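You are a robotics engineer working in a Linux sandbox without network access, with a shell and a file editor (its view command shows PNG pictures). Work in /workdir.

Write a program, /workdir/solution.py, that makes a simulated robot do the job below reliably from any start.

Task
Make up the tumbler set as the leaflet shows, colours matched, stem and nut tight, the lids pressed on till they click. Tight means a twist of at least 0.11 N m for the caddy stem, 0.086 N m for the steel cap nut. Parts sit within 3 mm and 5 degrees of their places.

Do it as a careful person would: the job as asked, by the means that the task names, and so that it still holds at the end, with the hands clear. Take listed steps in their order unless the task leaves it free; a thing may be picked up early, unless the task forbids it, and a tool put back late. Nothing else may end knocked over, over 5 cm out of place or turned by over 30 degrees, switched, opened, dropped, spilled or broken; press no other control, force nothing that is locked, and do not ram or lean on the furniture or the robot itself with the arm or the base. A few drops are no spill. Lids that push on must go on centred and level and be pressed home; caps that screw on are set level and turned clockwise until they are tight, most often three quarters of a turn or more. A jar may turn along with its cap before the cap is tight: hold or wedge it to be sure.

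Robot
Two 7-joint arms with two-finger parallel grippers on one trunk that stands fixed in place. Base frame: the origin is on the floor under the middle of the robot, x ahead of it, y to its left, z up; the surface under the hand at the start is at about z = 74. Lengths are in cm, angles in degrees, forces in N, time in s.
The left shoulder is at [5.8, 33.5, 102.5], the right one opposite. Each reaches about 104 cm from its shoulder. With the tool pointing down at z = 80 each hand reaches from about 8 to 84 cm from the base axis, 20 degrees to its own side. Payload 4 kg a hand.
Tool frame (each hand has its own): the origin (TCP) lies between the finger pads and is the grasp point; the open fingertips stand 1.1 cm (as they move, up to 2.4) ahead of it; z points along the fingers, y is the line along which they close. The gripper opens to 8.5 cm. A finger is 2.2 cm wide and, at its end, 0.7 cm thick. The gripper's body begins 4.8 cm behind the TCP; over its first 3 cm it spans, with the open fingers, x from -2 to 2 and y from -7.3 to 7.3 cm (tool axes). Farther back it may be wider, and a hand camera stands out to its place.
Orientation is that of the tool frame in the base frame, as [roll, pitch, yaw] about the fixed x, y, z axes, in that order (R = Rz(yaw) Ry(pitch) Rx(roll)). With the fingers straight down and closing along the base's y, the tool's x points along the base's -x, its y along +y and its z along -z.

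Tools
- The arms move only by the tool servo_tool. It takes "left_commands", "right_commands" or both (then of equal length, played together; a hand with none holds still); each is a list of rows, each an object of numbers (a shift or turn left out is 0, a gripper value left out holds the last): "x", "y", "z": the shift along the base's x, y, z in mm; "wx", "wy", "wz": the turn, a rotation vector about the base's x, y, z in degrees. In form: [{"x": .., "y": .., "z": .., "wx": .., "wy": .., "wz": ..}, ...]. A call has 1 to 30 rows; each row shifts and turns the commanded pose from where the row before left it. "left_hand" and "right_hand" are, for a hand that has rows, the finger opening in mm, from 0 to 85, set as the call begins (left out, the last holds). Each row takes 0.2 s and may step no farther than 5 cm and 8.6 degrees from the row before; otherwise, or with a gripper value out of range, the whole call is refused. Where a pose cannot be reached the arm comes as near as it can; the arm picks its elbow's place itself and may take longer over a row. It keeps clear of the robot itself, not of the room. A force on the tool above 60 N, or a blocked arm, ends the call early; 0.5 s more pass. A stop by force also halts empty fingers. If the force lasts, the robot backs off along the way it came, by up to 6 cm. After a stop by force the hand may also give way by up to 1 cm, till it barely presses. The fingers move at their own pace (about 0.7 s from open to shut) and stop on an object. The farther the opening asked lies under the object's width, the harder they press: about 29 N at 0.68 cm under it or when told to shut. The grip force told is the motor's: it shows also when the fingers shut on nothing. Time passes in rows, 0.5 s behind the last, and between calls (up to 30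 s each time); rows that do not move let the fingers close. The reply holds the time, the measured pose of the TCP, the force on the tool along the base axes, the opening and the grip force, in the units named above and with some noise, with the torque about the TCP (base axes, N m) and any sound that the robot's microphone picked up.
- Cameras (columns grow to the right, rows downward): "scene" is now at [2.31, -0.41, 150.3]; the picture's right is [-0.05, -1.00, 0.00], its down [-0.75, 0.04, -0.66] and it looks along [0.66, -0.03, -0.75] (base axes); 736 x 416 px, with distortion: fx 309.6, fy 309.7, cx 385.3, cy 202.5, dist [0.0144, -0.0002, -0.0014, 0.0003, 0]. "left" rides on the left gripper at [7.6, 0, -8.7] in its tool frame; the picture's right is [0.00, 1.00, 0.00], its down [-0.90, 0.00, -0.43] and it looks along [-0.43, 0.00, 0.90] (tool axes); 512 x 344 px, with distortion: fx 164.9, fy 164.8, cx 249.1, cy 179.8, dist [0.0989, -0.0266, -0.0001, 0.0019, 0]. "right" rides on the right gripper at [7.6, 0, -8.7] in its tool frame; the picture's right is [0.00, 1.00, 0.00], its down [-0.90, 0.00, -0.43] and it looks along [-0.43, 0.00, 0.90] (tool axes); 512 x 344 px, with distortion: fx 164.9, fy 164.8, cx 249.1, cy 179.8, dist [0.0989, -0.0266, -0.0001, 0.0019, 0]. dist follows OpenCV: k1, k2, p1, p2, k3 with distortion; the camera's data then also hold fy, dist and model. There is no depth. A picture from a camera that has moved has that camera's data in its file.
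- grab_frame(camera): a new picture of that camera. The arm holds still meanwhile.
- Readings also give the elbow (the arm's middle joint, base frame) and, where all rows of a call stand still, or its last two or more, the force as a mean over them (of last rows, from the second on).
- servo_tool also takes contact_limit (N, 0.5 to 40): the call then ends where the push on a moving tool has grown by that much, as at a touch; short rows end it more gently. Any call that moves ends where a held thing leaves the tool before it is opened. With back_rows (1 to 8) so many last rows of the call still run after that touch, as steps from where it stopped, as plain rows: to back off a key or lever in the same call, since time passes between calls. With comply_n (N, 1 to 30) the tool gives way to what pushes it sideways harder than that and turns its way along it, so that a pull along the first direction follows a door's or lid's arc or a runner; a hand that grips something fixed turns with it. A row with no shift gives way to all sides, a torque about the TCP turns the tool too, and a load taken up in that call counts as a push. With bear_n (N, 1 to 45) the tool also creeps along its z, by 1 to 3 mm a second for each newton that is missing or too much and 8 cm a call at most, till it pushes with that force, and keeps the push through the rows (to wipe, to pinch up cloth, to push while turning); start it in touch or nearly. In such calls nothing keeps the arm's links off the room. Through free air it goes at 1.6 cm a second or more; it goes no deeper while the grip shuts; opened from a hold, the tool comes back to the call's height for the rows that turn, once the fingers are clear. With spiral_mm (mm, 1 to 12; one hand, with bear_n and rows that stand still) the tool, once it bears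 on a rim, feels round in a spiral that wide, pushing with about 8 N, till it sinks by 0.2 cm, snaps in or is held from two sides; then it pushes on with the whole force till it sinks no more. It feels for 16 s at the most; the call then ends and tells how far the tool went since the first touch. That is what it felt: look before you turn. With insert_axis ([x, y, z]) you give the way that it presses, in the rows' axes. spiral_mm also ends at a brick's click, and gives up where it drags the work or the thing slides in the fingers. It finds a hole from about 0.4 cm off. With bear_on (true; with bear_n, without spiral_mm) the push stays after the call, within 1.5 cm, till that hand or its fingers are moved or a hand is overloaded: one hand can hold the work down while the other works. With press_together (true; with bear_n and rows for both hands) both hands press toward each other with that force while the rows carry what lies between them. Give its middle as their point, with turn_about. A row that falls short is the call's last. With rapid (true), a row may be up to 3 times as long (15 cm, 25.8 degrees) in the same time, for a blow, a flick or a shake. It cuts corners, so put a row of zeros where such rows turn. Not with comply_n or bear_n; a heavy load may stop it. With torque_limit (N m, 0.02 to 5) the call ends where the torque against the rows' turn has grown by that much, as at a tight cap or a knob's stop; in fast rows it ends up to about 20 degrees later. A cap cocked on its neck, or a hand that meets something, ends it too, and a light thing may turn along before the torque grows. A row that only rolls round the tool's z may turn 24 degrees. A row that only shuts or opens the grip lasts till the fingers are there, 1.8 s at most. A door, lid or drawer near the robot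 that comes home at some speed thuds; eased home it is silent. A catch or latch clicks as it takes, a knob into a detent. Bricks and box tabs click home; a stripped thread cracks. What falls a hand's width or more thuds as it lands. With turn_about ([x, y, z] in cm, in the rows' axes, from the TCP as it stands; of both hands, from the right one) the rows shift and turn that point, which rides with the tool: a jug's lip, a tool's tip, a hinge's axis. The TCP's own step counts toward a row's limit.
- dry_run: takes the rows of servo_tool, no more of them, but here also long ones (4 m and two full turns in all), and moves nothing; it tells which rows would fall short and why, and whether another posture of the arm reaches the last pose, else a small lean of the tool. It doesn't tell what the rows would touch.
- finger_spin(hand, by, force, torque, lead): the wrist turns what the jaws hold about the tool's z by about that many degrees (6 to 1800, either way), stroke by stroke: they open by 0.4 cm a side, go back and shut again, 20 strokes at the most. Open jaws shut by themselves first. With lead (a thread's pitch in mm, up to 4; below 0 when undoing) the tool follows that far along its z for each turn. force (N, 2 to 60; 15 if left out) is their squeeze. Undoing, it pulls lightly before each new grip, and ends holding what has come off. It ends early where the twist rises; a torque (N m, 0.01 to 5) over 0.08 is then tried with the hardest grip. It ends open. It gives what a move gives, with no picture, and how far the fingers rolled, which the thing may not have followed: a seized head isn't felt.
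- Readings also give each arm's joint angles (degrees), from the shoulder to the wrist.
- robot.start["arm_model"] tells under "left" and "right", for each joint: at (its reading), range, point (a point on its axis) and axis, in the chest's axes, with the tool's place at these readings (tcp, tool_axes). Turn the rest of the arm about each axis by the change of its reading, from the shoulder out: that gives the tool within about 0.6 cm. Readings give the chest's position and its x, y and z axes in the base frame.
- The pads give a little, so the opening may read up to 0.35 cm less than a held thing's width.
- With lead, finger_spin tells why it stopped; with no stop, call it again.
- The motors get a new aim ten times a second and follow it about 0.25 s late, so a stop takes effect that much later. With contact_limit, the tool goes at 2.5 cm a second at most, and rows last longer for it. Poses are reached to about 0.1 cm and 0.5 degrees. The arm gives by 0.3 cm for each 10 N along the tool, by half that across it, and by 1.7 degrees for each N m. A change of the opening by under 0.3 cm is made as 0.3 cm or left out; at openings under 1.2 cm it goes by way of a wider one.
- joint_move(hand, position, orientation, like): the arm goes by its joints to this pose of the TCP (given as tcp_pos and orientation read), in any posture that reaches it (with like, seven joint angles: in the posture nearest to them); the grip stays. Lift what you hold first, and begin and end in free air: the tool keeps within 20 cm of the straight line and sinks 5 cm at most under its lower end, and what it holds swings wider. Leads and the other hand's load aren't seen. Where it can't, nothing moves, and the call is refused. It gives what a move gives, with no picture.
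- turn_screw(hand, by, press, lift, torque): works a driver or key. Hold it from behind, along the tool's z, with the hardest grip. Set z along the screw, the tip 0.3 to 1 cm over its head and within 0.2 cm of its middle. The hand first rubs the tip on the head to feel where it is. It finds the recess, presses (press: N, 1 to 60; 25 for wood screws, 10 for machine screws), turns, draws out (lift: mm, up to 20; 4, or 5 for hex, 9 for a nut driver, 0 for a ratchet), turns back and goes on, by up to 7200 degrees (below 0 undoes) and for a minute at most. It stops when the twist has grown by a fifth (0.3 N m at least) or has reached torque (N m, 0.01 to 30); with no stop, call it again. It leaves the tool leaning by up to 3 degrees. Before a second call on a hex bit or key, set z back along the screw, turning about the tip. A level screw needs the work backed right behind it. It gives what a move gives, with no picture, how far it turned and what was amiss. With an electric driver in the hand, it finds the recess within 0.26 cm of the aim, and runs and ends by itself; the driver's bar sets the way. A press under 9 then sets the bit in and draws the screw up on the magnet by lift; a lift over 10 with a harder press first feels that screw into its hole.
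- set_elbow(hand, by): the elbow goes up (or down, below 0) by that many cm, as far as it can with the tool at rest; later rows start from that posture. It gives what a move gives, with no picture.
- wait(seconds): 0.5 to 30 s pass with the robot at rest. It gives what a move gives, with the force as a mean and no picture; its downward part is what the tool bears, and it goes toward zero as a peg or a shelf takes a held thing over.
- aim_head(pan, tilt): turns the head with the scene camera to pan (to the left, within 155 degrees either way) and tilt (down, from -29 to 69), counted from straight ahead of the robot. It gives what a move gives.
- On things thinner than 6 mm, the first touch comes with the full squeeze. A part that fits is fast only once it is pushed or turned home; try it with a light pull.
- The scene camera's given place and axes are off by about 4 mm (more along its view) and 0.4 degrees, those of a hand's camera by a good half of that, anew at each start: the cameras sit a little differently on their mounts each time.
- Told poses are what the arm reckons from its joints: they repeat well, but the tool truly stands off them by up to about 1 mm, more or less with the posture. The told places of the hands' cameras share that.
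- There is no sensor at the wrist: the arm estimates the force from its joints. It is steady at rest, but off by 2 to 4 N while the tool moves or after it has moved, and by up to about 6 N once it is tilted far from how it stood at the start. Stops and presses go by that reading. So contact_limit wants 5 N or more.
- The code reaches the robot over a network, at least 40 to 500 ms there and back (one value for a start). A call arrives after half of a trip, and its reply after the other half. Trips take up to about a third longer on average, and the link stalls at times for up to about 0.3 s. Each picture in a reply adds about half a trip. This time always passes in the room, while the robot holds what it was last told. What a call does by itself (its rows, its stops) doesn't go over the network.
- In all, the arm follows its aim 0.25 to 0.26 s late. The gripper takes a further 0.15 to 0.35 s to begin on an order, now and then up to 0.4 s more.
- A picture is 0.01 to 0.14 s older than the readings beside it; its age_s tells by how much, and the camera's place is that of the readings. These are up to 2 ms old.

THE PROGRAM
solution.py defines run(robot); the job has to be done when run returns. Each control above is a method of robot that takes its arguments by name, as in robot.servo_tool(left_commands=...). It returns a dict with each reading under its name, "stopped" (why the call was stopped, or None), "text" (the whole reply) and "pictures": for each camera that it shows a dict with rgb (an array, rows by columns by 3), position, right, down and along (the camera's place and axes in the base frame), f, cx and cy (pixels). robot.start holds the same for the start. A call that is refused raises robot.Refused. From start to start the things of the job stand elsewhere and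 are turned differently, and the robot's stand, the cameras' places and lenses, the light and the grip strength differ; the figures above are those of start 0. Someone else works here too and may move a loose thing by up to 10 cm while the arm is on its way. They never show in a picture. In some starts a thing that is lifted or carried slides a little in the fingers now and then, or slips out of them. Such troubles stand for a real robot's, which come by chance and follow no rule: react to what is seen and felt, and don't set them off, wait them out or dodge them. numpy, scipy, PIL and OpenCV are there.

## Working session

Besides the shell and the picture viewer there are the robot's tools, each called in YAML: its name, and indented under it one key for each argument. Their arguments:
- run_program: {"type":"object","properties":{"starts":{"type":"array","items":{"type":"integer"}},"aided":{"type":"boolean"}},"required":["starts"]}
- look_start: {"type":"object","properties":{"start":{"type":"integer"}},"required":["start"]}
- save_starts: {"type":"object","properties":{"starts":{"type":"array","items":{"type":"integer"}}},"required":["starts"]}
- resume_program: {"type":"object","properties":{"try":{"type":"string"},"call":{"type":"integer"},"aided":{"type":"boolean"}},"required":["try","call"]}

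Start 0 reads:
clock: 0.0
left_tcp_pos: [47.4, 26.57, 103.77]
left_orientation: [180.0, 0.0, 179.9]
left_force: [0.0, 0.0, 0.0]
left_wrist_torque: [0.0, 0.0, 0.0]
left_width: 8.51
left_grasp_force: 0.0
left_joint angles: [-16.9, 19.5, -35.7, 88.3, 11.6, 75.9, 160.0]
left_elbow: [19.0, 37.6, 142.29]
right_tcp_pos: [52.91, -12.18, 101.01]
right_orientation: [180.0, 0.0, -180.0]
right_force: [0.0, 0.0, 0.0]
right_wrist_torque: [0.0, 0.0, 0.0]
right_width: 8.51
right_grasp_force: 0.0
right_joint angles: [3.2, 34.4, -37.6, 72.6, 20.5, 79.7, 140.5]
right_elbow: [29.41, -32.41, 137.39]
chest position: [-0.01, 0.0, 102.47]
chest axes: [[1.0, -0.0004, 0.0], [0.0004, 1.0, 0.0], [0.0, 0.0, 1.0]]
head pan, tilt: [-3.0, 48.5]
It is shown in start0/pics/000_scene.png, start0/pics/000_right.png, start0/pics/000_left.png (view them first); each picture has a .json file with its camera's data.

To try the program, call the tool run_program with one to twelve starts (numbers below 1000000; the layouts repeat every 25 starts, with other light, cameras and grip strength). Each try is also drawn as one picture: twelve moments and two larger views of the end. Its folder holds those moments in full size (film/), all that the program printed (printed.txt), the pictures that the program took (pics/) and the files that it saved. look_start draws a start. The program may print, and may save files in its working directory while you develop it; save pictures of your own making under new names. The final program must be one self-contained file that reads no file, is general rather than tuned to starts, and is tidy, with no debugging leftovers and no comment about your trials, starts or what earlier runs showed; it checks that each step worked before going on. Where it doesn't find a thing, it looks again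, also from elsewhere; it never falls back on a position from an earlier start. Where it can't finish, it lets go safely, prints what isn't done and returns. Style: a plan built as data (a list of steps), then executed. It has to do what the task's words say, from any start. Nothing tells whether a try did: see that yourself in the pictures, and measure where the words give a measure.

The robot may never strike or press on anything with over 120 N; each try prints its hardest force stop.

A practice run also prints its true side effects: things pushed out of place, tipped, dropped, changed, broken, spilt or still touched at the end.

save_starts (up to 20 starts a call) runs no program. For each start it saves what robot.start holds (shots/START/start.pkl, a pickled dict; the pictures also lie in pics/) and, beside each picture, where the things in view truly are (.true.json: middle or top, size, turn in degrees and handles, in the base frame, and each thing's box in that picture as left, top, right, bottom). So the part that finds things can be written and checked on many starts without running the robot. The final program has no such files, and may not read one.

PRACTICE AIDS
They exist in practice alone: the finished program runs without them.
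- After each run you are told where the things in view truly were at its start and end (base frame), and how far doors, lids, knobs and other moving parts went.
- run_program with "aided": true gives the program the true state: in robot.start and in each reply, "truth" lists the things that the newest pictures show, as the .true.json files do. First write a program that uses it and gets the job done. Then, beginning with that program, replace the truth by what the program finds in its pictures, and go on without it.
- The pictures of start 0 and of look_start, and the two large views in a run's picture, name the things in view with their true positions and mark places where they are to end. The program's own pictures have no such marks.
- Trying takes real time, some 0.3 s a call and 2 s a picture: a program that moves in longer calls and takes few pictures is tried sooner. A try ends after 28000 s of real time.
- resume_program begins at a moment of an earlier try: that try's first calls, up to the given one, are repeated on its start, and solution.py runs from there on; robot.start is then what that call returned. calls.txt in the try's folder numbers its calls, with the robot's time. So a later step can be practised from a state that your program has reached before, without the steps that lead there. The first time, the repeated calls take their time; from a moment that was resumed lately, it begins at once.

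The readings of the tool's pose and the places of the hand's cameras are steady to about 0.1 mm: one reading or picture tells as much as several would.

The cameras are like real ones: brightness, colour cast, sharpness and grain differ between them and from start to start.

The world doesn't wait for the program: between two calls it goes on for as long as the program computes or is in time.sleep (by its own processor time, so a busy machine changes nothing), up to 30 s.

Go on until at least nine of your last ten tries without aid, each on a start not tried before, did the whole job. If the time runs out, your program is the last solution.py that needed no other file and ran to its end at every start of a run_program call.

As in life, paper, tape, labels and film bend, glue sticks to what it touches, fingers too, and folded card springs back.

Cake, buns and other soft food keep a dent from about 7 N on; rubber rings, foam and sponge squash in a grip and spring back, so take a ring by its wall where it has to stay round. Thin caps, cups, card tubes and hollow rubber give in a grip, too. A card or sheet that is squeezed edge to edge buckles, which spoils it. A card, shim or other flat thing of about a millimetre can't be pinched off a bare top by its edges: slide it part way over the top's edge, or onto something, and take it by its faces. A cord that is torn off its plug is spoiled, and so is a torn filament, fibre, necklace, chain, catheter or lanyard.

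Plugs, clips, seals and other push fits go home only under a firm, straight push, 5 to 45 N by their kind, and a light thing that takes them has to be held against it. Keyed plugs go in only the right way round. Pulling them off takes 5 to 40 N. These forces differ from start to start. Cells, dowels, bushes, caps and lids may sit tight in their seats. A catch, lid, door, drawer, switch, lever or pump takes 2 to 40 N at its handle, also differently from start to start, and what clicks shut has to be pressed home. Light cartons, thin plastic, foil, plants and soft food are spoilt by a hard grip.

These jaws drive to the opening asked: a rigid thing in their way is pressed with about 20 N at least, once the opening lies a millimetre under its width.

```bash
cd /workdir; ls -laR . | head -50; cat start0/pics/*.json; nproc; python3 -c "import cv2, scipy, numpy; print(cv2.__version__, scipy.__version__, numpy.__version__)"; pip list 2>/dev/null
```

```text
.:
total 16
drwxr-xr-x  4 agent agent 4096 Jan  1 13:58 .
drwxr-xr-x 22 root  root  4096 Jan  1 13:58 ..
drwxr-xr-x  2 agent agent 4096 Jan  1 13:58 pics
drwxr-xr-x  3 agent agent 4096 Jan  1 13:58 start0

./pics:
total 8
drwxr-xr-x 2 agent agent 4096 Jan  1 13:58 .
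drwxr-xr-x 4 agent agent 4096 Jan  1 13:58 ..

./start0:
total 12
drwxr-xr-x 3 agent agent 4096 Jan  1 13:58 .
drwxr-xr-x 4 agent agent 4096 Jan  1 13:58 ..
drwxr-xr-x 2 agent agent 4096 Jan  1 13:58 pics

./start0/pics:
total 916
drwxr-xr-x 2 agent agent   4096 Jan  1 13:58 .
drwxr-xr-x 3 agent agent   4096 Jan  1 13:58 ..
-rw-r--r-- 1 agent agent    266 Jan  1  1970 000_left.json
-rw-r--r-- 1 agent agent 277501 Jan  1  1970 000_left.png
-rw-r--r-- 1 agent agent    269 Jan  1  1970 000_right.json
-rw-r--r-- 1 agent agent 244699 Jan  1  1970 000_right.png
-rw-r--r-- 1 agent agent    274 Jan  1  1970 000_scene.json
-rw-r--r-- 1 agent agent 392332 Jan  1  1970 000_scene.png
{"position": [39.9, 26.54, 112.44], "right": [0.0021, 1.0, 0.0015], "down": [0.9028, -0.0026, 0.43], "along": [0.43, 0.0006, -0.9028], "f": 164.9, "cx": 249.1, "cy": 179.8, "fy": 164.8, "dist": [0.0989, -0.0266, -0.0001, 0.0019, 0], "model": "radial", "age_s": 0.04}{"position": [45.26, -12.2, 109.76], "right": [0.0007, 1.0, 0.0006], "down": [0.903, -0.0009, 0.4294], "along": [0.4295, 0.0002, -0.903], "f": 164.9, "cx": 249.1, "cy": 179.8, "fy": 164.8, "dist": [0.0989, -0.0266, -0.0001, 0.0019, 0], "model": "radial", "age_s": 0.03}{"position": [2.31, -0.41, 150.3], "right": [-0.0524, -0.9986, 0.0], "down": [-0.7478, 0.0393, -0.6627], "along": [0.6618, -0.0348, -0.7489], "f": 309.6, "cx": 385.3, "cy": 202.5, "fy": 309.7, "dist": [0.0144, -0.0002, -0.0014, 0.0003, 0], "model": "radial", "age_s": 0.042}2
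4.12.0 1.16.1 2.3.5
```

View /workdir/start0/pics/000_scene.png

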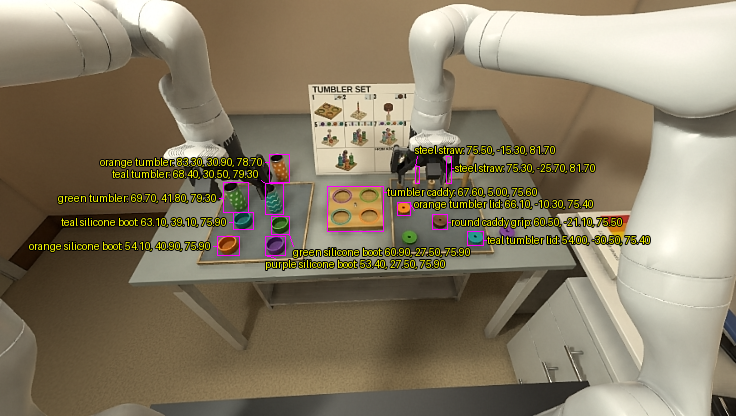

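View /workdir/start0/pics/000_right.png

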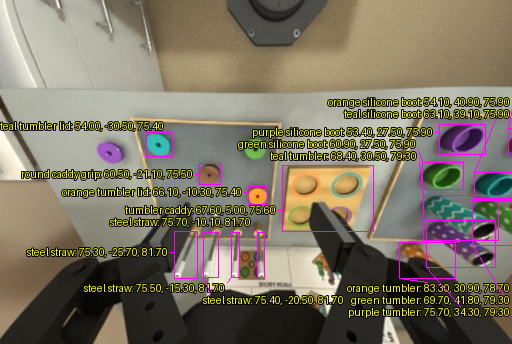

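View /workdir/start0/pics/000_left.png

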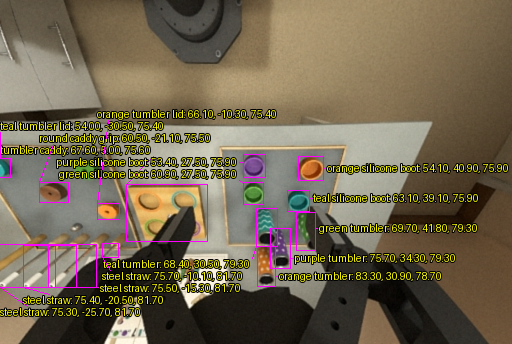

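save_starts:
  starts: [0,1,2,3,4,5,6,7,8,9,10,11,12,13,14,15,16,17,18,19]

```text
shots/0: start.pkl, pics/000_scene.true.json, pics/000_right.true.json, pics/000_left.true.json
shots/1: start.pkl, pics/000_scene.true.json, pics/000_right.true.json, pics/000_left.true.json
shots/2: start.pkl, pics/000_scene.true.json, pics/000_right.true.json, pics/000_left.true.json
shots/3: start.pkl, pics/000_scene.true.json, pics/000_right.true.json, pics/000_left.true.json
shots/4: start.pkl, pics/000_scene.true.json, pics/000_right.true.json, pics/000_left.true.json
shots/5: start.pkl, pics/000_scene.true.json, pics/000_right.true.json, pics/000_left.true.json
shots/6: start.pkl, pics/000_scene.true.json, pics/000_right.true.json, pics/000_left.true.json
shots/7: start.pkl, pics/000_scene.true.json, pics/000_right.true.json, pics/000_left.true.json
shots/8: start.pkl, pics/000_scene.true.json, pics/000_right.true.json, pics/000_left.true.json
shots/9: start.pkl, pics/000_scene.true.json, pics/000_right.true.json, pics/000_left.true.json
shots/10: start.pkl, pics/000_scene.true.json, pics/000_right.true.json, pics/000_left.true.json
shots/11: start.pkl, pics/000_scene.true.json, pics/000_right.true.json, pics/000_left.true.json
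shots/12: start.pkl, pics/000_scene.true.json, pics/000_right.true.json, pics/000_left.true.json
shots/13: start.pkl, pics/000_scene.true.json, pics/000_right.true.json, pics/000_left.true.json
shots/14: start.pkl, pics/000_scene.true.json, pics/000_right.true.json, pics/000_left.true.json
shots/15: start.pkl, pics/000_scene.true.json, pics/000_right.true.json, pics/000_left.true.json
shots/16: start.pkl, pics/000_scene.true.json, pics/000_right.true.json, pics/000_left.true.json
shots/17: start.pkl, pics/000_scene.true.json, pics/000_right.true.json, pics/000_left.true.json
shots/18: start.pkl, pics/000_scene.true.json, pics/000_right.true.json, pics/000_left.true.json
shots/19: start.pkl, pics/000_scene.true.json, pics/000_right.true.json, pics/000_left.true.json
```

save_starts:
  starts: [20,21,22,23,24]

```text
shots/20: start.pkl, pics/000_scene.true.json, pics/000_right.true.json, pics/000_left.true.json
shots/21: start.pkl, pics/000_scene.true.json, pics/000_right.true.json, pics/000_left.true.json
shots/22: start.pkl, pics/000_scene.true.json, pics/000_right.true.json, pics/000_left.true.json
shots/23: start.pkl, pics/000_scene.true.json, pics/000_right.true.json, pics/000_left.true.json
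shots/24: start.pkl, pics/000_scene.true.json, pics/000_right.true.json, pics/000_left.true.json
```

look_start:
  start: 1

```text
clock: 0.0
left_tcp_pos: [48.73, 24.06, 104.05]
left_orientation: [180.0, 0.1, -180.0]
left_force: [0.0, 0.0, 0.0]
left_wrist_torque: [0.0, 0.0, 0.0]
left_width: 8.52
left_grasp_force: 0.0
left_joint angles: [-3.8, 19.7, -21.9, 85.0, 7.4, 76.6, 161.4]
left_elbow: [19.91, 34.5, 142.19]
right_tcp_pos: [48.93, -23.66, 102.96]
right_orientation: [-180.0, 0.1, 179.9]
right_force: [0.0, 0.0, 0.0]
right_wrist_torque: [0.0, 0.0, 0.0]
right_width: 8.52
right_grasp_force: 0.1
right_joint angles: [-26.4, 31.5, -63.5, 85.2, 28.3, 80.7, 141.7]
right_elbow: [24.8, -43.39, 138.7]
chest position: [0.0, -0.02, 102.48]
chest axes: [[1.0, -0.0004, 0.0], [0.0004, 1.0, 0.0], [0.0, 0.0, 1.0]]
head pan, tilt: [-2.1, 47.7]
pictures: runs/003_start1/pics/000_scene.png, runs/003_start1/pics/000_right.png, runs/003_start1/pics/000_left.png
```

```bash
cd /workdir; ls shots/0 shots/0/pics; cat shots/0/pics/000_scene.true.json; echo; cat shots/0/pics/000_right.true.json; echo; python3 -c "
import pickle
d=pickle.load(open('shots/0/start.pkl','rb'))
for k,v in d.items():
    if k=='pictures':
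        for c,p in v.items(): print(c,{a:(b if a!='rgb' else b.shape) for a,b in p.items()})
    else: print(k,':',v)
"
```

```text
shots/0:
pics
start.pkl

shots/0/pics:
000_left.json
000_left.png
000_left.true.json
000_right.json
000_right.png
000_right.true.json
000_scene.json
000_scene.png
000_scene.true.json
{"time_s": 0.0, "things": [{"name": "tumbler caddy", "centre": [67.6, 5.0, 75.6], "size": [17.0, 17.0, 3.3], "yaw": -90.0, "tilt": 0, "foot_top_z": [74.0, 77.3], "box": [327, 186, 383, 231]}, {"name": "teal silicone boot", "centre": [63.1, 39.1, 75.9], "size": [5.0, 5.0, 2.6], "yaw": -176.0, "tilt": 0, "foot_top_z": [74.6, 77.2], "box": [233, 212, 253, 229]}, {"name": "teal tumbler", "centre": [68.4, 30.5, 79.3], "size": [4.2, 4.2, 9.5], "yaw": -90.0, "tilt": 0, "foot_top_z": [74.6, 84.1], "box": [265, 183, 283, 214]}, {"name": "steel straw", "centre": [75.7, -10.1, 81.7], "size": [1.2, 1.2, 14.2], "yaw": -91.0, "tilt": 0, "foot_top_z": [74.6, 88.8]}, {"name": "orange silicone boot", "centre": [54.1, 40.9, 75.9], "size": [5.0, 5.0, 2.6], "yaw": -92.0, "tilt": 0, "foot_top_z": [74.6, 77.2], "box": [217, 236, 239, 255]}, {"name": "orange tumbler", "centre": [83.3, 30.9, 78.7], "size": [4.2, 4.2, 9.5], "yaw": 76.0, "tilt": 0, "foot_top_z": [74.0, 83.5], "box": [269, 154, 289, 182]}, {"name": "steel straw", "centre": [75.5, -15.3, 81.7], "size": [1.2, 1.2, 14.2], "yaw": -91.0, "tilt": 0, "foot_top_z": [74.6, 88.8], "box": [415, 166, 419, 183]}, {"name": "green silicone boot", "centre": [60.9, 27.5, 75.9], "size": [5.0, 5.0, 2.6], "yaw": -90.0, "tilt": 0, "foot_top_z": [74.6, 77.2], "box": [271, 216, 289, 234]}, {"name": "green tumbler", "centre": [69.7, 41.8, 79.3], "size": [4.2, 4.2, 9.5], "yaw": 96.0, "tilt": 0, "foot_top_z": [74.6, 84.1], "box": [223, 182, 248,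 212]}, {"name": "steel straw", "centre": [75.4, -20.5, 81.7], "size": [1.2, 1.2, 14.2], "yaw": -91.0, "tilt": 0, "foot_top_z": [74.6, 88.8]}, {"name": "purple silicone boot", "centre": [53.4, 27.5, 75.9], "size": [5.0, 5.0, 2.6], "yaw": -90.0, "tilt": 0, "foot_top_z": [74.6, 77.2], "box": [265, 236, 285, 255]}, {"name": "purple tumbler", "centre": [75.7, 34.3, 79.3], "size": [4.2, 4.2, 9.5], "yaw": 117.0, "tilt": 0, "foot_top_z": [74.6, 84.1]}, {"name": "steel straw", "centre": [75.3, -25.7, 81.7], "size": [1.2, 1.2, 14.2], "yaw": -91.0, "tilt": 0, "foot_top_z": [74.6, 88.8], "box": [446, 156, 451, 183]}, {"name": "round caddy grip", "centre": [60.5, -21.1, 75.5], "size": [4.4, 4.4, 1.8], "yaw": 66.0, "tilt": 0, "foot_top_z": [74.6, 76.4], "box": [432, 214, 447, 229]}, {"name": "teal tumbler lid", "centre": [54.0, -30.5, 75.4], "size": [4.4, 4.4, 1.7], "yaw": 95.0, "tilt": 0, "foot_top_z": [74.6, 76.3], "box": [467, 231, 483, 245]}, {"name": "orange tumbler lid", "centre": [66.1, -10.3, 75.4], "size": [4.4, 4.4, 1.7], "yaw": 28.0, "tilt": 0, "foot_top_z": [74.6, 76.3], "box": [397, 202, 410, 215]}]}
{"time_s": 0.0, "things": [{"name": "tumbler caddy", "centre": [67.6, 5.0, 75.6], "size": [17.0, 17.0, 3.3], "yaw": -90.0, "tilt": 0, "foot_top_z": [74.0, 77.3], "box": [282, 165, 373, 231]}, {"name": "teal silicone boot", "centre": [63.1, 39.1, 75.9], "size": [5.0, 5.0, 2.6], "yaw": -176.0, "tilt": 0, "foot_top_z": [74.6, 77.2], "box": [474, 172, 516, 198]}, {"name": "teal tumbler", "centre": [68.4, 30.5, 79.3], "size": [4.2, 4.2, 9.5], "yaw": -90.0, "tilt": 0, "foot_top_z": [74.6, 84.1], "box": [423, 195, 498, 240]}, {"name": "steel straw", "centre": [75.7, -10.1, 81.7], "size": [1.2, 1.2, 14.2], "yaw": -91.0, "tilt": 0, "foot_top_z": [74.6, 88.8], "box": [257, 232, 264, 277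]}, {"name": "orange silicone boot", "centre": [54.1, 40.9, 75.9], "size": [5.0, 5.0, 2.6], "yaw": -92.0, "tilt": 0, "foot_top_z": [74.6, 77.2], "box": [508, 128, 534, 157]}, {"name": "orange tumbler", "centre": [83.3, 30.9, 78.7], "size": [4.2, 4.2, 9.5], "yaw": 76.0, "tilt": 0, "foot_top_z": [74.0, 83.5], "box": [399, 242, 455, 278]}, {"name": "steel straw", "centre": [75.5, -15.3, 81.7], "size": [1.2, 1.2, 14.2], "yaw": -91.0, "tilt": 0, "foot_top_z": [74.6, 88.8], "box": [231, 232, 239, 277]}, {"name": "green silicone boot", "centre": [60.9, 27.5, 75.9], "size": [5.0, 5.0, 2.6], "yaw": -90.0, "tilt": 0, "foot_top_z": [74.6, 77.2], "box": [422, 162, 463, 189]}, {"name": "green tumbler", "centre": [69.7, 41.8, 79.3], "size": [4.2, 4.2, 9.5], "yaw": 96.0, "tilt": 0, "foot_top_z": [74.6, 84.1], "box": [472, 200, 534, 245]}, {"name": "steel straw", "centre": [75.4, -20.5, 81.7], "size": [1.2, 1.2, 14.2], "yaw": -91.0, "tilt": 0, "foot_top_z": [74.6, 88.8], "box": [203, 232, 218, 277]}, {"name": "purple silicone boot", "centre": [53.4, 27.5, 75.9], "size": [5.0, 5.0, 2.6], "yaw": -90.0, "tilt": 0, "foot_top_z": [74.6, 77.2], "box": [439, 124, 485, 154]}, {"name": "purple tumbler", "centre": [75.7, 34.3, 79.3], "size": [4.2, 4.2, 9.5], "yaw": 117.0, "tilt": 0, "foot_top_z": [74.6, 84.1], "box": [426, 220, 495, 267]}, {"name": "steel straw", "centre": [75.3, -25.7, 81.7], "size": [1.2, 1.2, 14.2], "yaw": -91.0, "tilt": 0, "foot_top_z": [74.6, 88.8], "box": [174, 231, 197, 278]}, {"name": "round caddy grip", "centre": [60.5, -21.1, 75.5], "size": [4.4, 4.4, 1.8], "yaw": 66.0, "tilt": 0, "foot_top_z": [74.6, 76.4], "box": [199, 163, 220, 184]}, {"name": "teal tumbler lid", "centre": [54.0, -30.5, 75.4], "size": [4.4, 4.4, 1.7], "yaw": 95.0, "tilt": 0, "foot_top_z": [74.6, 76.3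], "box": [146, 132, 172, 156]}, {"name": "orange tumbler lid", "centre": [66.1, -10.3, 75.4], "size": [4.4, 4.4, 1.7], "yaw": 28.0, "tilt": 0, "foot_top_z": [74.6, 76.3], "box": [248, 186, 267, 204]}]}
stopped : None
text : clock: 0.0
left_tcp_pos: [47.4, 26.57, 103.77]
left_orientation: [180.0, 0.0, 179.9]
left_force: [0.0, 0.0, 0.0]
left_wrist_torque: [0.0, 0.0, 0.0]
left_width: 8.51
left_grasp_force: 0.0
left_joint angles: [-16.9, 19.5, -35.7, 88.3, 11.6, 75.9, 160.0]
left_elbow: [19.0, 37.6, 142.29]
right_tcp_pos: [52.91, -12.18, 101.01]
right_orientation: [180.0, 0.0, -180.0]
right_force: [0.0, 0.0, 0.0]
right_wrist_torque: [0.0, 0.0, 0.0]
right_width: 8.51
right_grasp_force: 0.0
right_joint angles: [3.2, 34.4, -37.6, 72.6, 20.5, 79.7, 140.5]
right_elbow: [29.41, -32.41, 137.39]
chest position: [-0.01, 0.0, 102.47]
chest axes: [[1.0, -0.0004, 0.0], [0.0004, 1.0, 0.0], [0.0, 0.0, 1.0]]
head pan, tilt: [-3.0, 48.5]
clock : 0.0
left_tcp_pos : [47.4, 26.57, 103.77]
left_orientation : [180.0, 0.0, 179.9]
left_force : [0.0, 0.0, 0.0]
left_wrist_torque : [0.0, 0.0, 0.0]
left_width : 8.51
left_grasp_force : 0.0
left_joint angles : [-16.9, 19.5, -35.7, 88.3, 11.6, 75.9, 160.0]
left_elbow : [19.0, 37.6, 142.29]
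right_tcp_pos : [52.91, -12.18, 101.01]
right_orientation : [180.0, 0.0, -180.0]
right_force : [0.0, 0.0, 0.0]
right_wrist_torque : [0.0, 0.0, 0.0]
right_width : 8.51
right_grasp_force : 0.0
right_joint angles : [3.2, 34.4, -37.6, 72.6, 20.5, 79.7, 140.5]
right_elbow : [29.41, -32.41, 137.39]
chest position : [-0.01, 0.0, 102.47]
chest axes : [[1.0, -0.0004, 0.0], [0.0004, 1.0, 0.0], [0.0, 0.0, 1.0]]
head pan, tilt : [-3.0, 48.5]
scene {'position': array([  2.31,  -0.41, 150.3 ]), 'right': array([-0.0524, -0.9986,  0.    ]), 'down': array([-0.7478,  0.0393, -0.6627]), 'along': array([ 0.6618, -0.0348, -0.7489]), 'f': 309.6, 'cx': 385.3, 'cy': 202.5, 'fy': 309.7, 'dist': array([ 0.0144, -0.0002, -0.0014,  0.0003,  0.    ]), 'model': 'radial', 'age_s': 0.042, 'rgb': (416, 736, 3)}
right {'position': array([ 45.26, -12.2 , 109.76]), 'right': array([7.e-04, 1.e+00, 6.e-04]), 'down': array([ 9.030e-01, -9.000e-04,  4.294e-01]), 'along': array([ 4.295e-01,  2.000e-04, -9.030e-01]), 'f': 164.9, 'cx': 249.1, 'cy': 179.8, 'fy': 164.8, 'dist': array([ 0.0989, -0.0266, -0.0001,  0.0019,  0.    ]), 'model': 'radial', 'age_s': 0.03, 'rgb': (344, 512, 3)}
left {'position': array([ 39.9 ,  26.54, 112.44]), 'right': array([0.0021, 1.    , 0.0015]), 'down': array([ 0.9028, -0.0026,  0.43  ]), 'along': array([ 4.300e-01,  6.000e-04, -9.028e-01]), 'f': 164.9, 'cx': 249.1, 'cy': 179.8, 'fy': 164.8, 'dist': array([ 0.0989, -0.0266, -0.0001,  0.0019,  0.    ]), 'model': 'radial', 'age_s': 0.04, 'rgb': (344, 512, 3)}
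arm_model : {'left': {'at': [-16.93, 19.55, -35.67, 88.32, 11.64, 75.9, 160.03], 'range': [[-175.0, 175.0], [-126.0, 126.0], [-175.0, 175.0], [2.0, 145.0], [-175.0, 175.0], [-117.0, 117.0], [-175.0, 175.0]], 'point': [[6.0, 33.0, -12.84], [5.84, 33.51, 0.0], [12.39, 36.17, 19.83], [18.94, 37.63, 39.77], [37.75, 30.11, 34.81], [47.4, 26.58, 32.23], [47.39, 26.57, 15.48]], 'axis': [[0.0, 0.0, -1.0], [-0.2912, 0.9567, 0.0], [0.3201, 0.0974, 0.9424], [0.2891, 0.9372, -0.1951], [0.9112, -0.3319, -0.2441], [0.3423, 0.9396, 0.0005], [-0.0003, 0.0006, -1.0]], 'slides': [False, False, False, False, False, False, False], 'tcp': [47.38, 26.58, 1.28], 'tool_axes': [[-1.0, 0.0008, 0.0003], [0.0008, 1.0, 0.0006], [-0.0003, 0.0006, -1.0]]}, 'right': {'at': [3.2, 34.4, -37.64, 72.6, 20.52, 79.67, 140.49], 'range': [[-175.0, 175.0], [-126.0, 126.0], [-175.0, 175.0], [2.0, 145.0], [-175.0, 175.0], [-117.0, 117.0], [-175.0, 175.0]], 'point': [[6.0, -33.0, -12.84], [6.03, -33.54, 0.0], [17.93, -33.51, 17.36], [29.45, -32.36, 34.94], [44.91, -18.82, 31.4], [52.94, -12.18, 29.49], [52.91, -12.17, 12.75]], 'axis': [[0.0, 0.0, 1.0], [-0.0559, 0.9984, 0.0], [-0.5641, -0.0316, -0.8251], [-0.5474, 0.7625, 0.3451], [-0.7586, -0.6261, 0.1802], [-0.6365, 0.7713, 0.0003], [0.0008, 0.0003, 1.0]], 'slides': [False, False, False, False, False, False, False], 'tcp': [52.9, -12.17, -1.46], 'tool_axes': [[-1.0, -0.0005, 0.0008], [-0.0005, 1.0, -0.0003], [-0.0008, -0.0003, -1.0]]}}
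```

View /workdir/runs/003_start1/pics/000_scene.png

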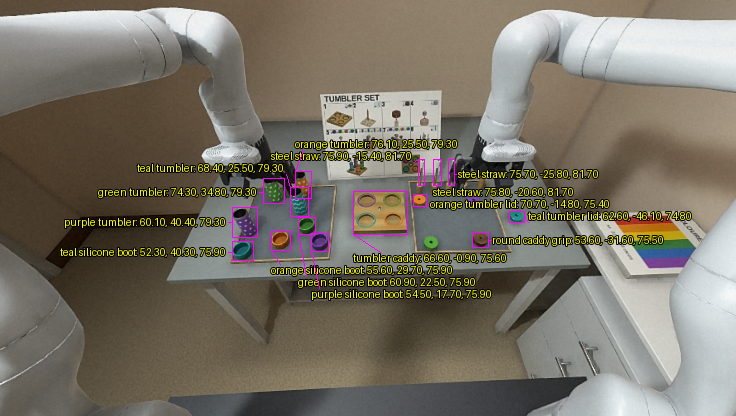

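```bash
cd /workdir; mkdir -p dev; cat > dev/truths.py <<'E'
import json,glob,collections
for s in range(25):
    th={}
    for c in ['scene','left','right']:
        for t in json.load(open(f'shots/{s}/pics/000_{c}.true.json'))['things']:
            th[(t['name'],tuple(t['centre']))]=t
    print('---',s)
    for k in sorted(th):
        t=th[k]; print('  ',t['name'],t['centre'],t['size'],t['yaw'],t['tilt'],t['foot_top_z'],{a:b for a,b in t.items() if a not in('name','centre','size','yaw','tilt','foot_top_z','box')})
E
python3 dev/truths.py > dev/truths.txt; head -80 dev/truths.txt; cut -d'[' -f1 dev/truths.txt | grep -v -- --- | sort | uniq -c; grep caddy dev/truths.txt | grep -v grip
python3 -c "
from PIL import Image
ims=[Image.open(f'shots/{s}/pics/000_scene.png').crop((130,60,610,300)).resize((960,480),Image.LANCZOS) for s in range(6)]
W=Image.new('RGB',(1920,1440))
for i,m in enumerate(ims): W.paste(m,((i%2)*960,(i//2)*480))
W.save('dev/m.png')"
```

```text
--- 0
   green silicone boot [60.9, 27.5, 75.9] [5.0, 5.0, 2.6] -90.0 0 [74.6, 77.2] {}
   green tumbler [69.7, 41.8, 79.3] [4.2, 4.2, 9.5] 96.0 0 [74.6, 84.1] {}
   orange silicone boot [54.1, 40.9, 75.9] [5.0, 5.0, 2.6] -92.0 0 [74.6, 77.2] {}
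   orange tumbler [83.3, 30.9, 78.7] [4.2, 4.2, 9.5] 76.0 0 [74.0, 83.5] {}
   orange tumbler lid [66.1, -10.3, 75.4] [4.4, 4.4, 1.7] 28.0 0 [74.6, 76.3] {}
   purple silicone boot [53.4, 27.5, 75.9] [5.0, 5.0, 2.6] -90.0 0 [74.6, 77.2] {}
   purple tumbler [75.7, 34.3, 79.3] [4.2, 4.2, 9.5] 117.0 0 [74.6, 84.1] {}
   round caddy grip [60.5, -21.1, 75.5] [4.4, 4.4, 1.8] 66.0 0 [74.6, 76.4] {}
   steel straw [75.3, -25.7, 81.7] [1.2, 1.2, 14.2] -91.0 0 [74.6, 88.8] {}
   steel straw [75.4, -20.5, 81.7] [1.2, 1.2, 14.2] -91.0 0 [74.6, 88.8] {}
   steel straw [75.5, -15.3, 81.7] [1.2, 1.2, 14.2] -91.0 0 [74.6, 88.8] {}
   steel straw [75.7, -10.1, 81.7] [1.2, 1.2, 14.2] -91.0 0 [74.6, 88.8] {}
   teal silicone boot [63.1, 39.1, 75.9] [5.0, 5.0, 2.6] -176.0 0 [74.6, 77.2] {}
   teal tumbler [68.4, 30.5, 79.3] [4.2, 4.2, 9.5] -90.0 0 [74.6, 84.1] {}
   teal tumbler lid [54.0, -30.5, 75.4] [4.4, 4.4, 1.7] 95.0 0 [74.6, 76.3] {}
   tumbler caddy [67.6, 5.0, 75.6] [17.0, 17.0, 3.3] -90.0 0 [74.0, 77.3] {}
--- 1
   green silicone boot [60.9, 22.5, 75.9] [5.0, 5.0, 2.6] -90.0 0 [74.6, 77.2] {}
   green tumbler [74.3, 34.8, 79.3] [4.2, 4.2, 9.5] -170.0 0 [74.6, 84.1] {}
   orange silicone boot [55.6, 29.7, 75.9] [5.0, 5.0, 2.6] 47.0 0 [74.6, 77.2] {}
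   orange tumbler [76.1, 25.5, 79.3] [4.2, 4.2, 9.5] -90.0 0 [74.6, 84.1] {}
   orange tumbler lid [70.7, -14.8, 75.4] [4.4, 4.4, 1.7] -101.0 0 [74.6, 76.3] {}
   purple silicone boot [54.5, 17.7, 75.9] [5.0, 5.0, 2.6] 5.0 0 [74.6, 77.2] {}
   purple tumbler [60.1, 40.4, 79.3] [4.2, 4.2, 9.5] 49.0 0 [74.6, 84.1] {}
   round caddy grip [53.6, -31.6, 75.5] [4.4, 4.4, 1.8] 102.0 0 [74.6, 76.4] {}
   steel straw [75.5, -31.0, 81.7] [1.2, 1.2, 14.2] -91.0 0 [74.6, 88.8] {}
   steel straw [75.7, -25.8, 81.7] [1.2, 1.2, 14.2] -91.0 0 [74.6, 88.8] {}
   steel straw [75.8, -20.6, 81.7] [1.2, 1.2, 14.2] -91.0 0 [74.6, 88.8] {}
   steel straw [75.9, -15.4, 81.7] [1.2, 1.2, 14.2] -91.0 0 [74.6, 88.8] {}
   teal silicone boot [52.3, 40.3, 75.9] [5.0, 5.0, 2.6] -84.0 0 [74.6, 77.2] {}
   teal tumbler [68.4, 25.5, 79.3] [4.2, 4.2, 9.5] -90.0 0 [74.6, 84.1] {}
   teal tumbler lid [62.6, -46.1, 74.8] [4.4, 4.4, 1.7] 1.0 0 [74.0, 75.7] {}
   tumbler caddy [66.6, -0.9, 75.6] [17.0, 17.0, 3.3] -91.0 0 [74.0, 77.3] {}
--- 2
   green silicone boot [60.9, 17.5, 75.9] [5.0, 5.0, 2.6] -90.0 0 [74.6, 77.2] {}
   green tumbler [52.8, 20.1, 79.3] [4.2, 4.2, 9.5] 9.0 0 [74.6, 84.1] {}
   orange silicone boot [53.4, 28.5, 75.9] [5.0, 5.0, 2.6] -90.0 0 [74.6, 77.2] {}
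   orange tumbler [76.1, 20.5, 79.3] [4.2, 4.2, 9.5] -90.0 0 [74.6, 84.1] {}
   orange tumbler lid [66.2, -21.6, 75.4] [4.4, 4.4, 1.7] -107.0 0 [74.6, 76.3] {}
   purple silicone boot [52.8, 12.6, 75.9] [5.0, 5.0, 2.6] 91.0 0 [74.6, 77.2] {}
   purple tumbler [76.0, 34.6, 79.3] [4.2, 4.2, 9.5] -159.0 0 [74.6, 84.1] {}
   round caddy grip [61.1, -36.0, 75.5] [4.4, 4.4, 1.8] -128.0 0 [74.6, 76.4] {}
   steel straw [72.9, -36.9, 81.7] [1.2, 1.2, 14.2] -92.0 0 [74.6, 88.8] {}
   steel straw [73.1, -31.7, 81.7] [1.2, 1.2, 14.2] -92.0 0 [74.6, 88.8] {}
   steel straw [73.3, -26.6, 81.7] [1.2, 1.2, 14.2] -92.0 0 [74.6, 88.8] {}
   steel straw [73.5, -21.4, 81.7] [1.2, 1.2, 14.2] -92.0 0 [74.6, 88.8] {}
   teal silicone boot [60.9, 28.5, 75.9] [5.0, 5.0, 2.6] -90.0 0 [74.6, 77.2] {}
   teal tumbler [68.4, 20.5, 79.3] [4.2, 4.2, 9.5] -90.0 0 [74.6, 84.1] {}
   teal tumbler lid [53.6, -34.1, 75.4] [4.4, 4.4, 1.7] -13.0 0 [74.6, 76.3] {}
   tumbler caddy [67.6, -5.0, 75.6] [17.0, 17.0, 3.3] -90.0 0 [74.0, 77.3] {}
--- 3
   green silicone boot [60.9, 22.5, 75.9] [5.0, 5.0, 2.6] -90.0 0 [74.6, 77.2] {}
   green tumbler [58.6, 40.8, 79.3] [4.2, 4.2, 9.5] 34.0 0 [74.6, 84.1] {}
   orange silicone boot [53.4, 33.5, 75.9] [5.0, 5.0, 2.6] -90.0 0 [74.6, 77.2] {}
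   orange tumbler [76.1, 25.5, 79.3] [4.2, 4.2, 9.5] -90.0 0 [74.6, 84.1] {}
   orange tumbler lid [61.7, -15.0, 75.4] [4.4, 4.4, 1.7] -22.0 0 [74.6, 76.3] {}
   purple silicone boot [54.4, 26.0, 75.9] [5.0, 5.0, 2.6] -98.0 0 [74.6, 77.2] {}
   purple tumbler [76.9, 35.3, 79.3] [4.2, 4.2, 9.5] -47.0 0 [74.6, 84.1] {}
   round caddy grip [70.6, -20.5, 75.5] [4.4, 4.4, 1.8] 131.0 0 [74.6, 76.4] {}
   steel straw [74.9, -32.6, 81.7] [1.2, 1.2, 14.2] -94.0 0 [74.6, 88.8] {}
   steel straw [75.3, -27.4, 81.7] [1.2, 1.2, 14.2] -94.0 0 [74.6, 88.8] {}
   steel straw [75.6, -22.2, 81.7] [1.2, 1.2, 14.2] -94.0 0 [74.6, 88.8] {}
   steel straw [76.0, -17.1, 81.7] [1.2, 1.2, 14.2] -94.0 0 [74.6, 88.8] {}
   teal silicone boot [69.9, 32.3, 75.9] [5.0, 5.0, 2.6] -175.0 0 [74.6, 77.2] {}
   teal tumbler [68.4, 25.5, 79.3] [4.2, 4.2, 9.5] -90.0 0 [74.6, 84.1] {}
   teal tumbler lid [69.2, -31.0, 75.4] [4.4, 4.4, 1.7] -155.0 0 [74.6, 76.3] {}
   tumbler caddy [67.1, -0.7, 75.6] [17.0, 17.0, 3.3] -87.0 0 [74.0, 77.3] {}
--- 4
   green silicone boot [60.9, 22.5, 75.9] [5.0, 5.0, 2.6] -90.0 0 [74.6, 77.2] {}
   green tumbler [55.1, 40.6, 79.3] [4.2, 4.2, 9.5] 6.0 0 [74.6, 84.1] {}
   orange silicone boot [53.4, 33.5, 75.9] [5.0, 5.0, 2.6] -90.0 0 [74.6, 77.2] {}
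   orange tumbler [76.1, 25.5, 79.3] [4.2, 4.2, 9.5] -90.0 0 [74.6, 84.1] {}
   orange tumbler lid [61.0, -18.1, 75.4] [4.4, 4.4, 1.7] -94.0 0 [74.6, 76.3] {}
   purple silicone boot [53.5, 24.8, 75.9] [5.0, 5.0, 2.6] 165.0 0 [74.6, 77.2] {}
   purple tumbler [74.9, 34.6, 79.3] [4.2, 4.2, 9.5] 20.0 0 [74.6, 84.1] {}
   round caddy grip [57.5, -38.8, 75.5] [4.4, 4.4, 1.8] 134.0 0 [74.6, 76.4] {}
   steel straw [73.0, -33.1, 81.7] [1.2, 1.2, 14.2] -94.0 0 [74.6, 88.8] {}
   steel straw [73.4, -28.0, 81.7] [1.2, 1.2, 14.2] -94.0 0 [74.6, 88.8] {}
   steel straw [73.7, -22.8, 81.7] [1.2, 1.2, 14.2] -94.0 0 [74.6, 88.8] {}
     25    green silicone boot 
     25    green tumbler 
     25    orange silicone boot 
     25    orange tumbler 
     25    orange tumbler lid 
     25    purple silicone boot 
     25    purple tumbler 
     25    round caddy grip 
    100    steel straw 
     25    teal silicone boot 
     25    teal tumbler 
     25    teal tumbler lid 
     25    tumbler caddy 
   tumbler caddy [67.6, 5.0, 75.6] [17.0, 17.0, 3.3] -90.0 0 [74.0, 77.3] {}
   tumbler caddy [66.6, -0.9, 75.6] [17.0, 17.0, 3.3] -91.0 0 [74.0, 77.3] {}
   tumbler caddy [67.6, -5.0, 75.6] [17.0, 17.0, 3.3] -90.0 0 [74.0, 77.3] {}
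   tumbler caddy [67.1, -0.7, 75.6] [17.0, 17.0, 3.3] -87.0 0 [74.0, 77.3] {}
   tumbler caddy [67.6, 0.0, 75.6] [17.0, 17.0, 3.3] -90.0 0 [74.0, 77.3] {}
   tumbler caddy [66.3, -1.7, 75.6] [17.0, 17.0, 3.3] -95.0 0 [74.0, 77.3] {}
   tumbler caddy [66.1, -2.2, 75.6] [17.0, 17.0, 3.3] -96.0 0 [74.0, 77.3] {}
   tumbler caddy [65.2, -11.9, 75.6] [17.0, 17.0, 3.3] -92.0 0 [74.0, 77.3] {}
   tumbler caddy [64.1, -6.8, 75.6] [17.0, 17.0, 3.3] -103.0 0 [74.0, 77.3] {}
   tumbler caddy [67.0, -1.5, 75.6] [17.0, 17.0, 3.3] -88.0 0 [74.0, 77.3] {}
   tumbler caddy [66.1, -1.1, 75.6] [17.0, 17.0, 3.3] -93.0 0 [74.0, 77.3] {}
   tumbler caddy [67.6, 0.0, 75.6] [17.0, 17.0, 3.3] -90.0 0 [74.0, 77.3] {}
   tumbler caddy [65.8, -0.6, 75.6] [17.0, 17.0, 3.3] -87.0 0 [74.0, 77.3] {}
   tumbler caddy [67.6, 0.0, 75.6] [17.0, 17.0, 3.3] -90.0 0 [74.0, 77.3] {}
   tumbler caddy [67.6, -10.0, 75.6] [17.0, 17.0, 3.3] -90.0 0 [74.0, 77.3] {}
   tumbler caddy [64.7, 2.2, 75.6] [17.0, 17.0, 3.3] -88.0 0 [74.0, 77.3] {}
   tumbler caddy [67.6, -5.0, 75.6] [17.0, 17.0, 3.3] -90.0 0 [74.0, 77.3] {}
   tumbler caddy [65.5, -8.4, 75.6] [17.0, 17.0, 3.3] -85.0 0 [74.0, 77.3] {}
   tumbler caddy [66.6, -1.7, 75.6] [17.0, 17.0, 3.3] -96.0 0 [74.0, 77.3] {}
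   tumbler caddy [64.5, -0.2, 75.6] [17.0, 17.0, 3.3] -90.0 0 [74.0, 77.3] {}
   tumbler caddy [67.1, -6.6, 75.6] [17.0, 17.0, 3.3] -90.0 0 [74.0, 77.3] {}
   tumbler caddy [67.6, 5.0, 75.6] [17.0, 17.0, 3.3] -90.0 0 [74.0, 77.3] {}
   tumbler caddy [67.6, -10.0, 75.6] [17.0, 17.0, 3.3] -90.0 0 [74.0, 77.3] {}
   tumbler caddy [64.4, -1.7, 75.6] [17.0, 17.0, 3.3] -102.0 0 [74.0, 77.3] {}
   tumbler caddy [66.4, -1.3, 75.6] [17.0, 17.0, 3.3] -85.0 0 [74.0, 77.3] {}
```

View /workdir/dev/m.png

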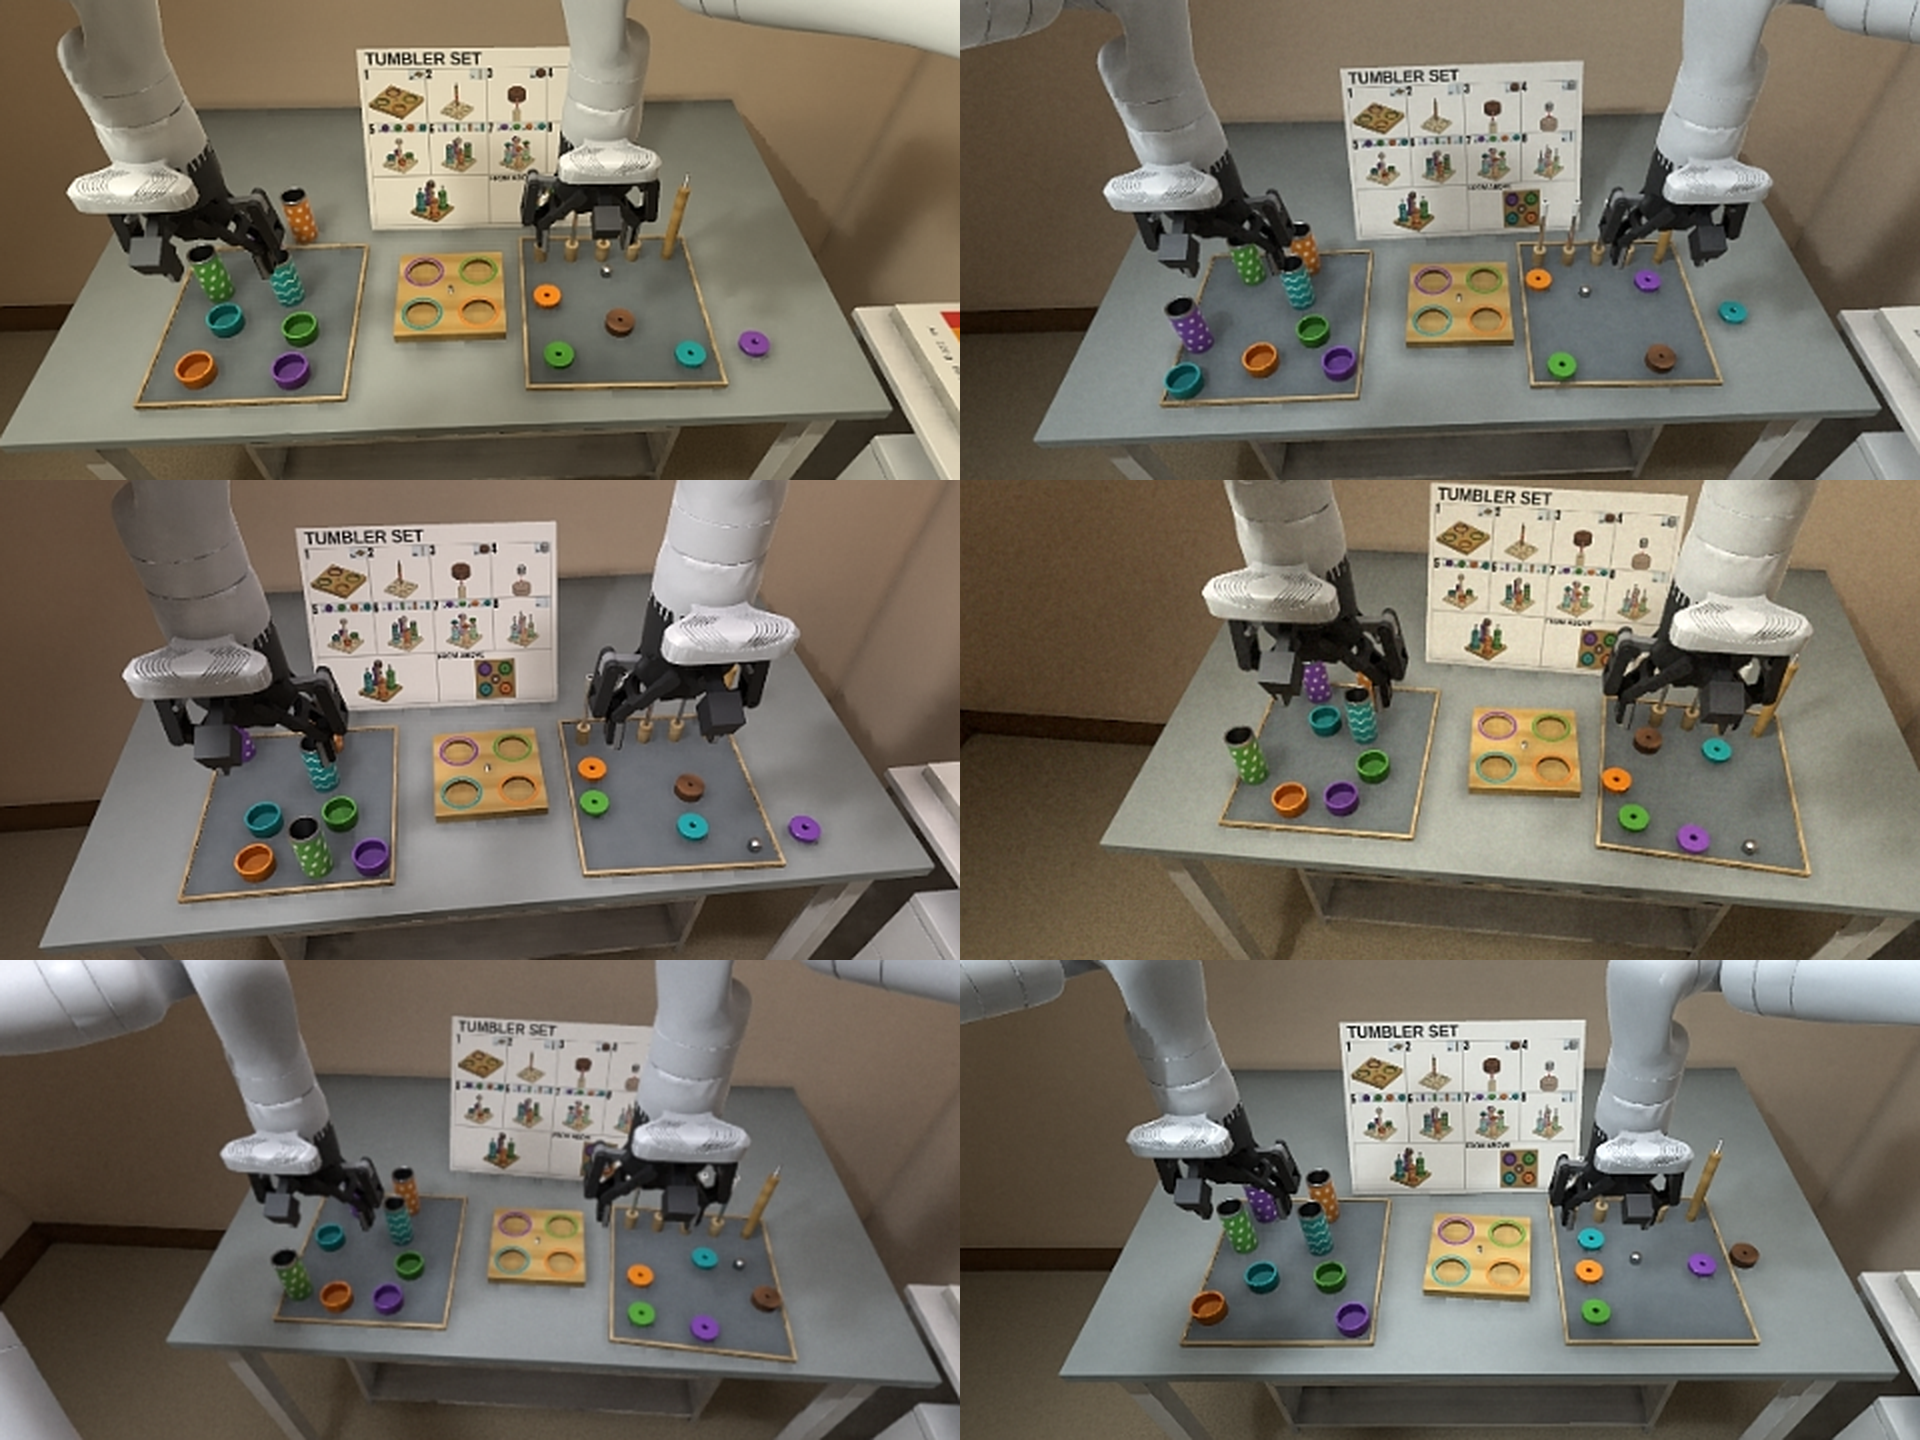

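```bash
cd /workdir; cat > dev/base0.py <<'E'
import numpy as np, pickle, math
from scipy.spatial.transform import Rotation as Rot
from PIL import Image
def Rm(o): return Rot.from_euler('xyz',o,degrees=True).as_matrix()
DOWN=Rm([180,0,180])
def rz(a): return Rot.from_euler('z',a,degrees=True).as_matrix()
def ry(a): return Rot.from_euler('y',a,degrees=True).as_matrix()
def rx(a): return Rot.from_euler('x',a,degrees=True).as_matrix()
class B:
    def __init__(s,robot):
        s.r=robot; s.last=robot.start; s.n=0
    def pose(s,h): return np.array(s.last[h+'_tcp_pos'],float),Rm(s.last[h+'_orientation'])
    def call(s,name,**k):
        r=getattr(s.r,name)(**k)
        if 'left_tcp_pos' in r: s.last=r
        return r
    def move(s,h,p,R=None,width=None,step=4.0,ang=8.0,**k):
        p0,R0=s.pose(h)
        if R is None: R=R0
        d=np.array(p,float)-p0; w=Rot.from_matrix(R@R0.T).as_rotvec(degrees=True)
        n=max(1,int(math.ceil(max(np.linalg.norm(d)/step,np.linalg.norm(w)/ang))))
        row=dict(x=d[0]*10/n,y=d[1]*10/n,z=d[2]*10/n,wx=w[0]/n,wy=w[1]/n,wz=w[2]/n)
        if width is not None: k[h+'_hand']=width
        while n>0:
            m=min(n,30); n-=m
            r=s.call('servo_tool',**{h+'_commands':[row]*m},**k)
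            if r['stopped']: print('stopped',r['stopped']); break
        return r
    def snap(s,cam,name):
        r=s.call('grab_frame',camera=cam); p=r['pictures'][cam]
        Image.fromarray(p['rgb']).save(f'x_{name}.png'); pickle.dump(dict(p),open(f'x_{name}.pkl','wb'))
        return p
E
cat dev/base0.py > solution.py; cat >> solution.py <<'E'
def run(robot):
    b=B(robot)
    r=b.move('left',[45,50,112],DOWN); print(r['text'], list(r.keys()), list(r['pictures'].keys()))
    r=b.move('right',[45,-50,112],DOWN); print(r['text'])
    b.snap('scene','scene')
    r=robot.grab_frame(camera='scene'); print(r['text'], list(r.keys()))
    R=ry(-45)@DOWN
    b.move('right',[60,-5,112],R); b.snap('right','leaf0')
    for i,(y,z) in enumerate([(-7,104),(5,104),(17,104)]):
        r=b.move('right',[78,y,z],R); b.snap('right',f'leaf{i+1}'); print(r['text'])
    for i,(y,z) in enumerate([(14,97),(2,97)]):
        r=b.move('right',[79,y,z],R); b.snap('right',f'leaf{i+4}'); print(r['text'])
    b.move('right',[67,5,100],DOWN); b.snap('right','cad0')
    b.move('right',[70,5,84],DOWN); b.snap('right','cad1')
    b.move('right',[60,-5,95],DOWN)
    b.move('right',[62,-22,84],DOWN); b.snap('right','tray0')
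    b.move('right',[62,-22,92],DOWN); b.snap('right','tray1')
    b.move('right',[66,-22,86],ry(-35)@DOWN); b.snap('right','tray2')
    b.move('right',[66,-30,88],ry(-35)@DOWN); b.snap('right','tray3')
    b.move('right',[50,-30,105],DOWN)
    b.move('left',[62,34,95],DOWN); b.snap('left','ltray0')
    b.move('left',[58,28,84],DOWN); b.snap('left','ltray1')
    b.move('left',[58,28,105],DOWN)
E
```

```text
(no output)
```

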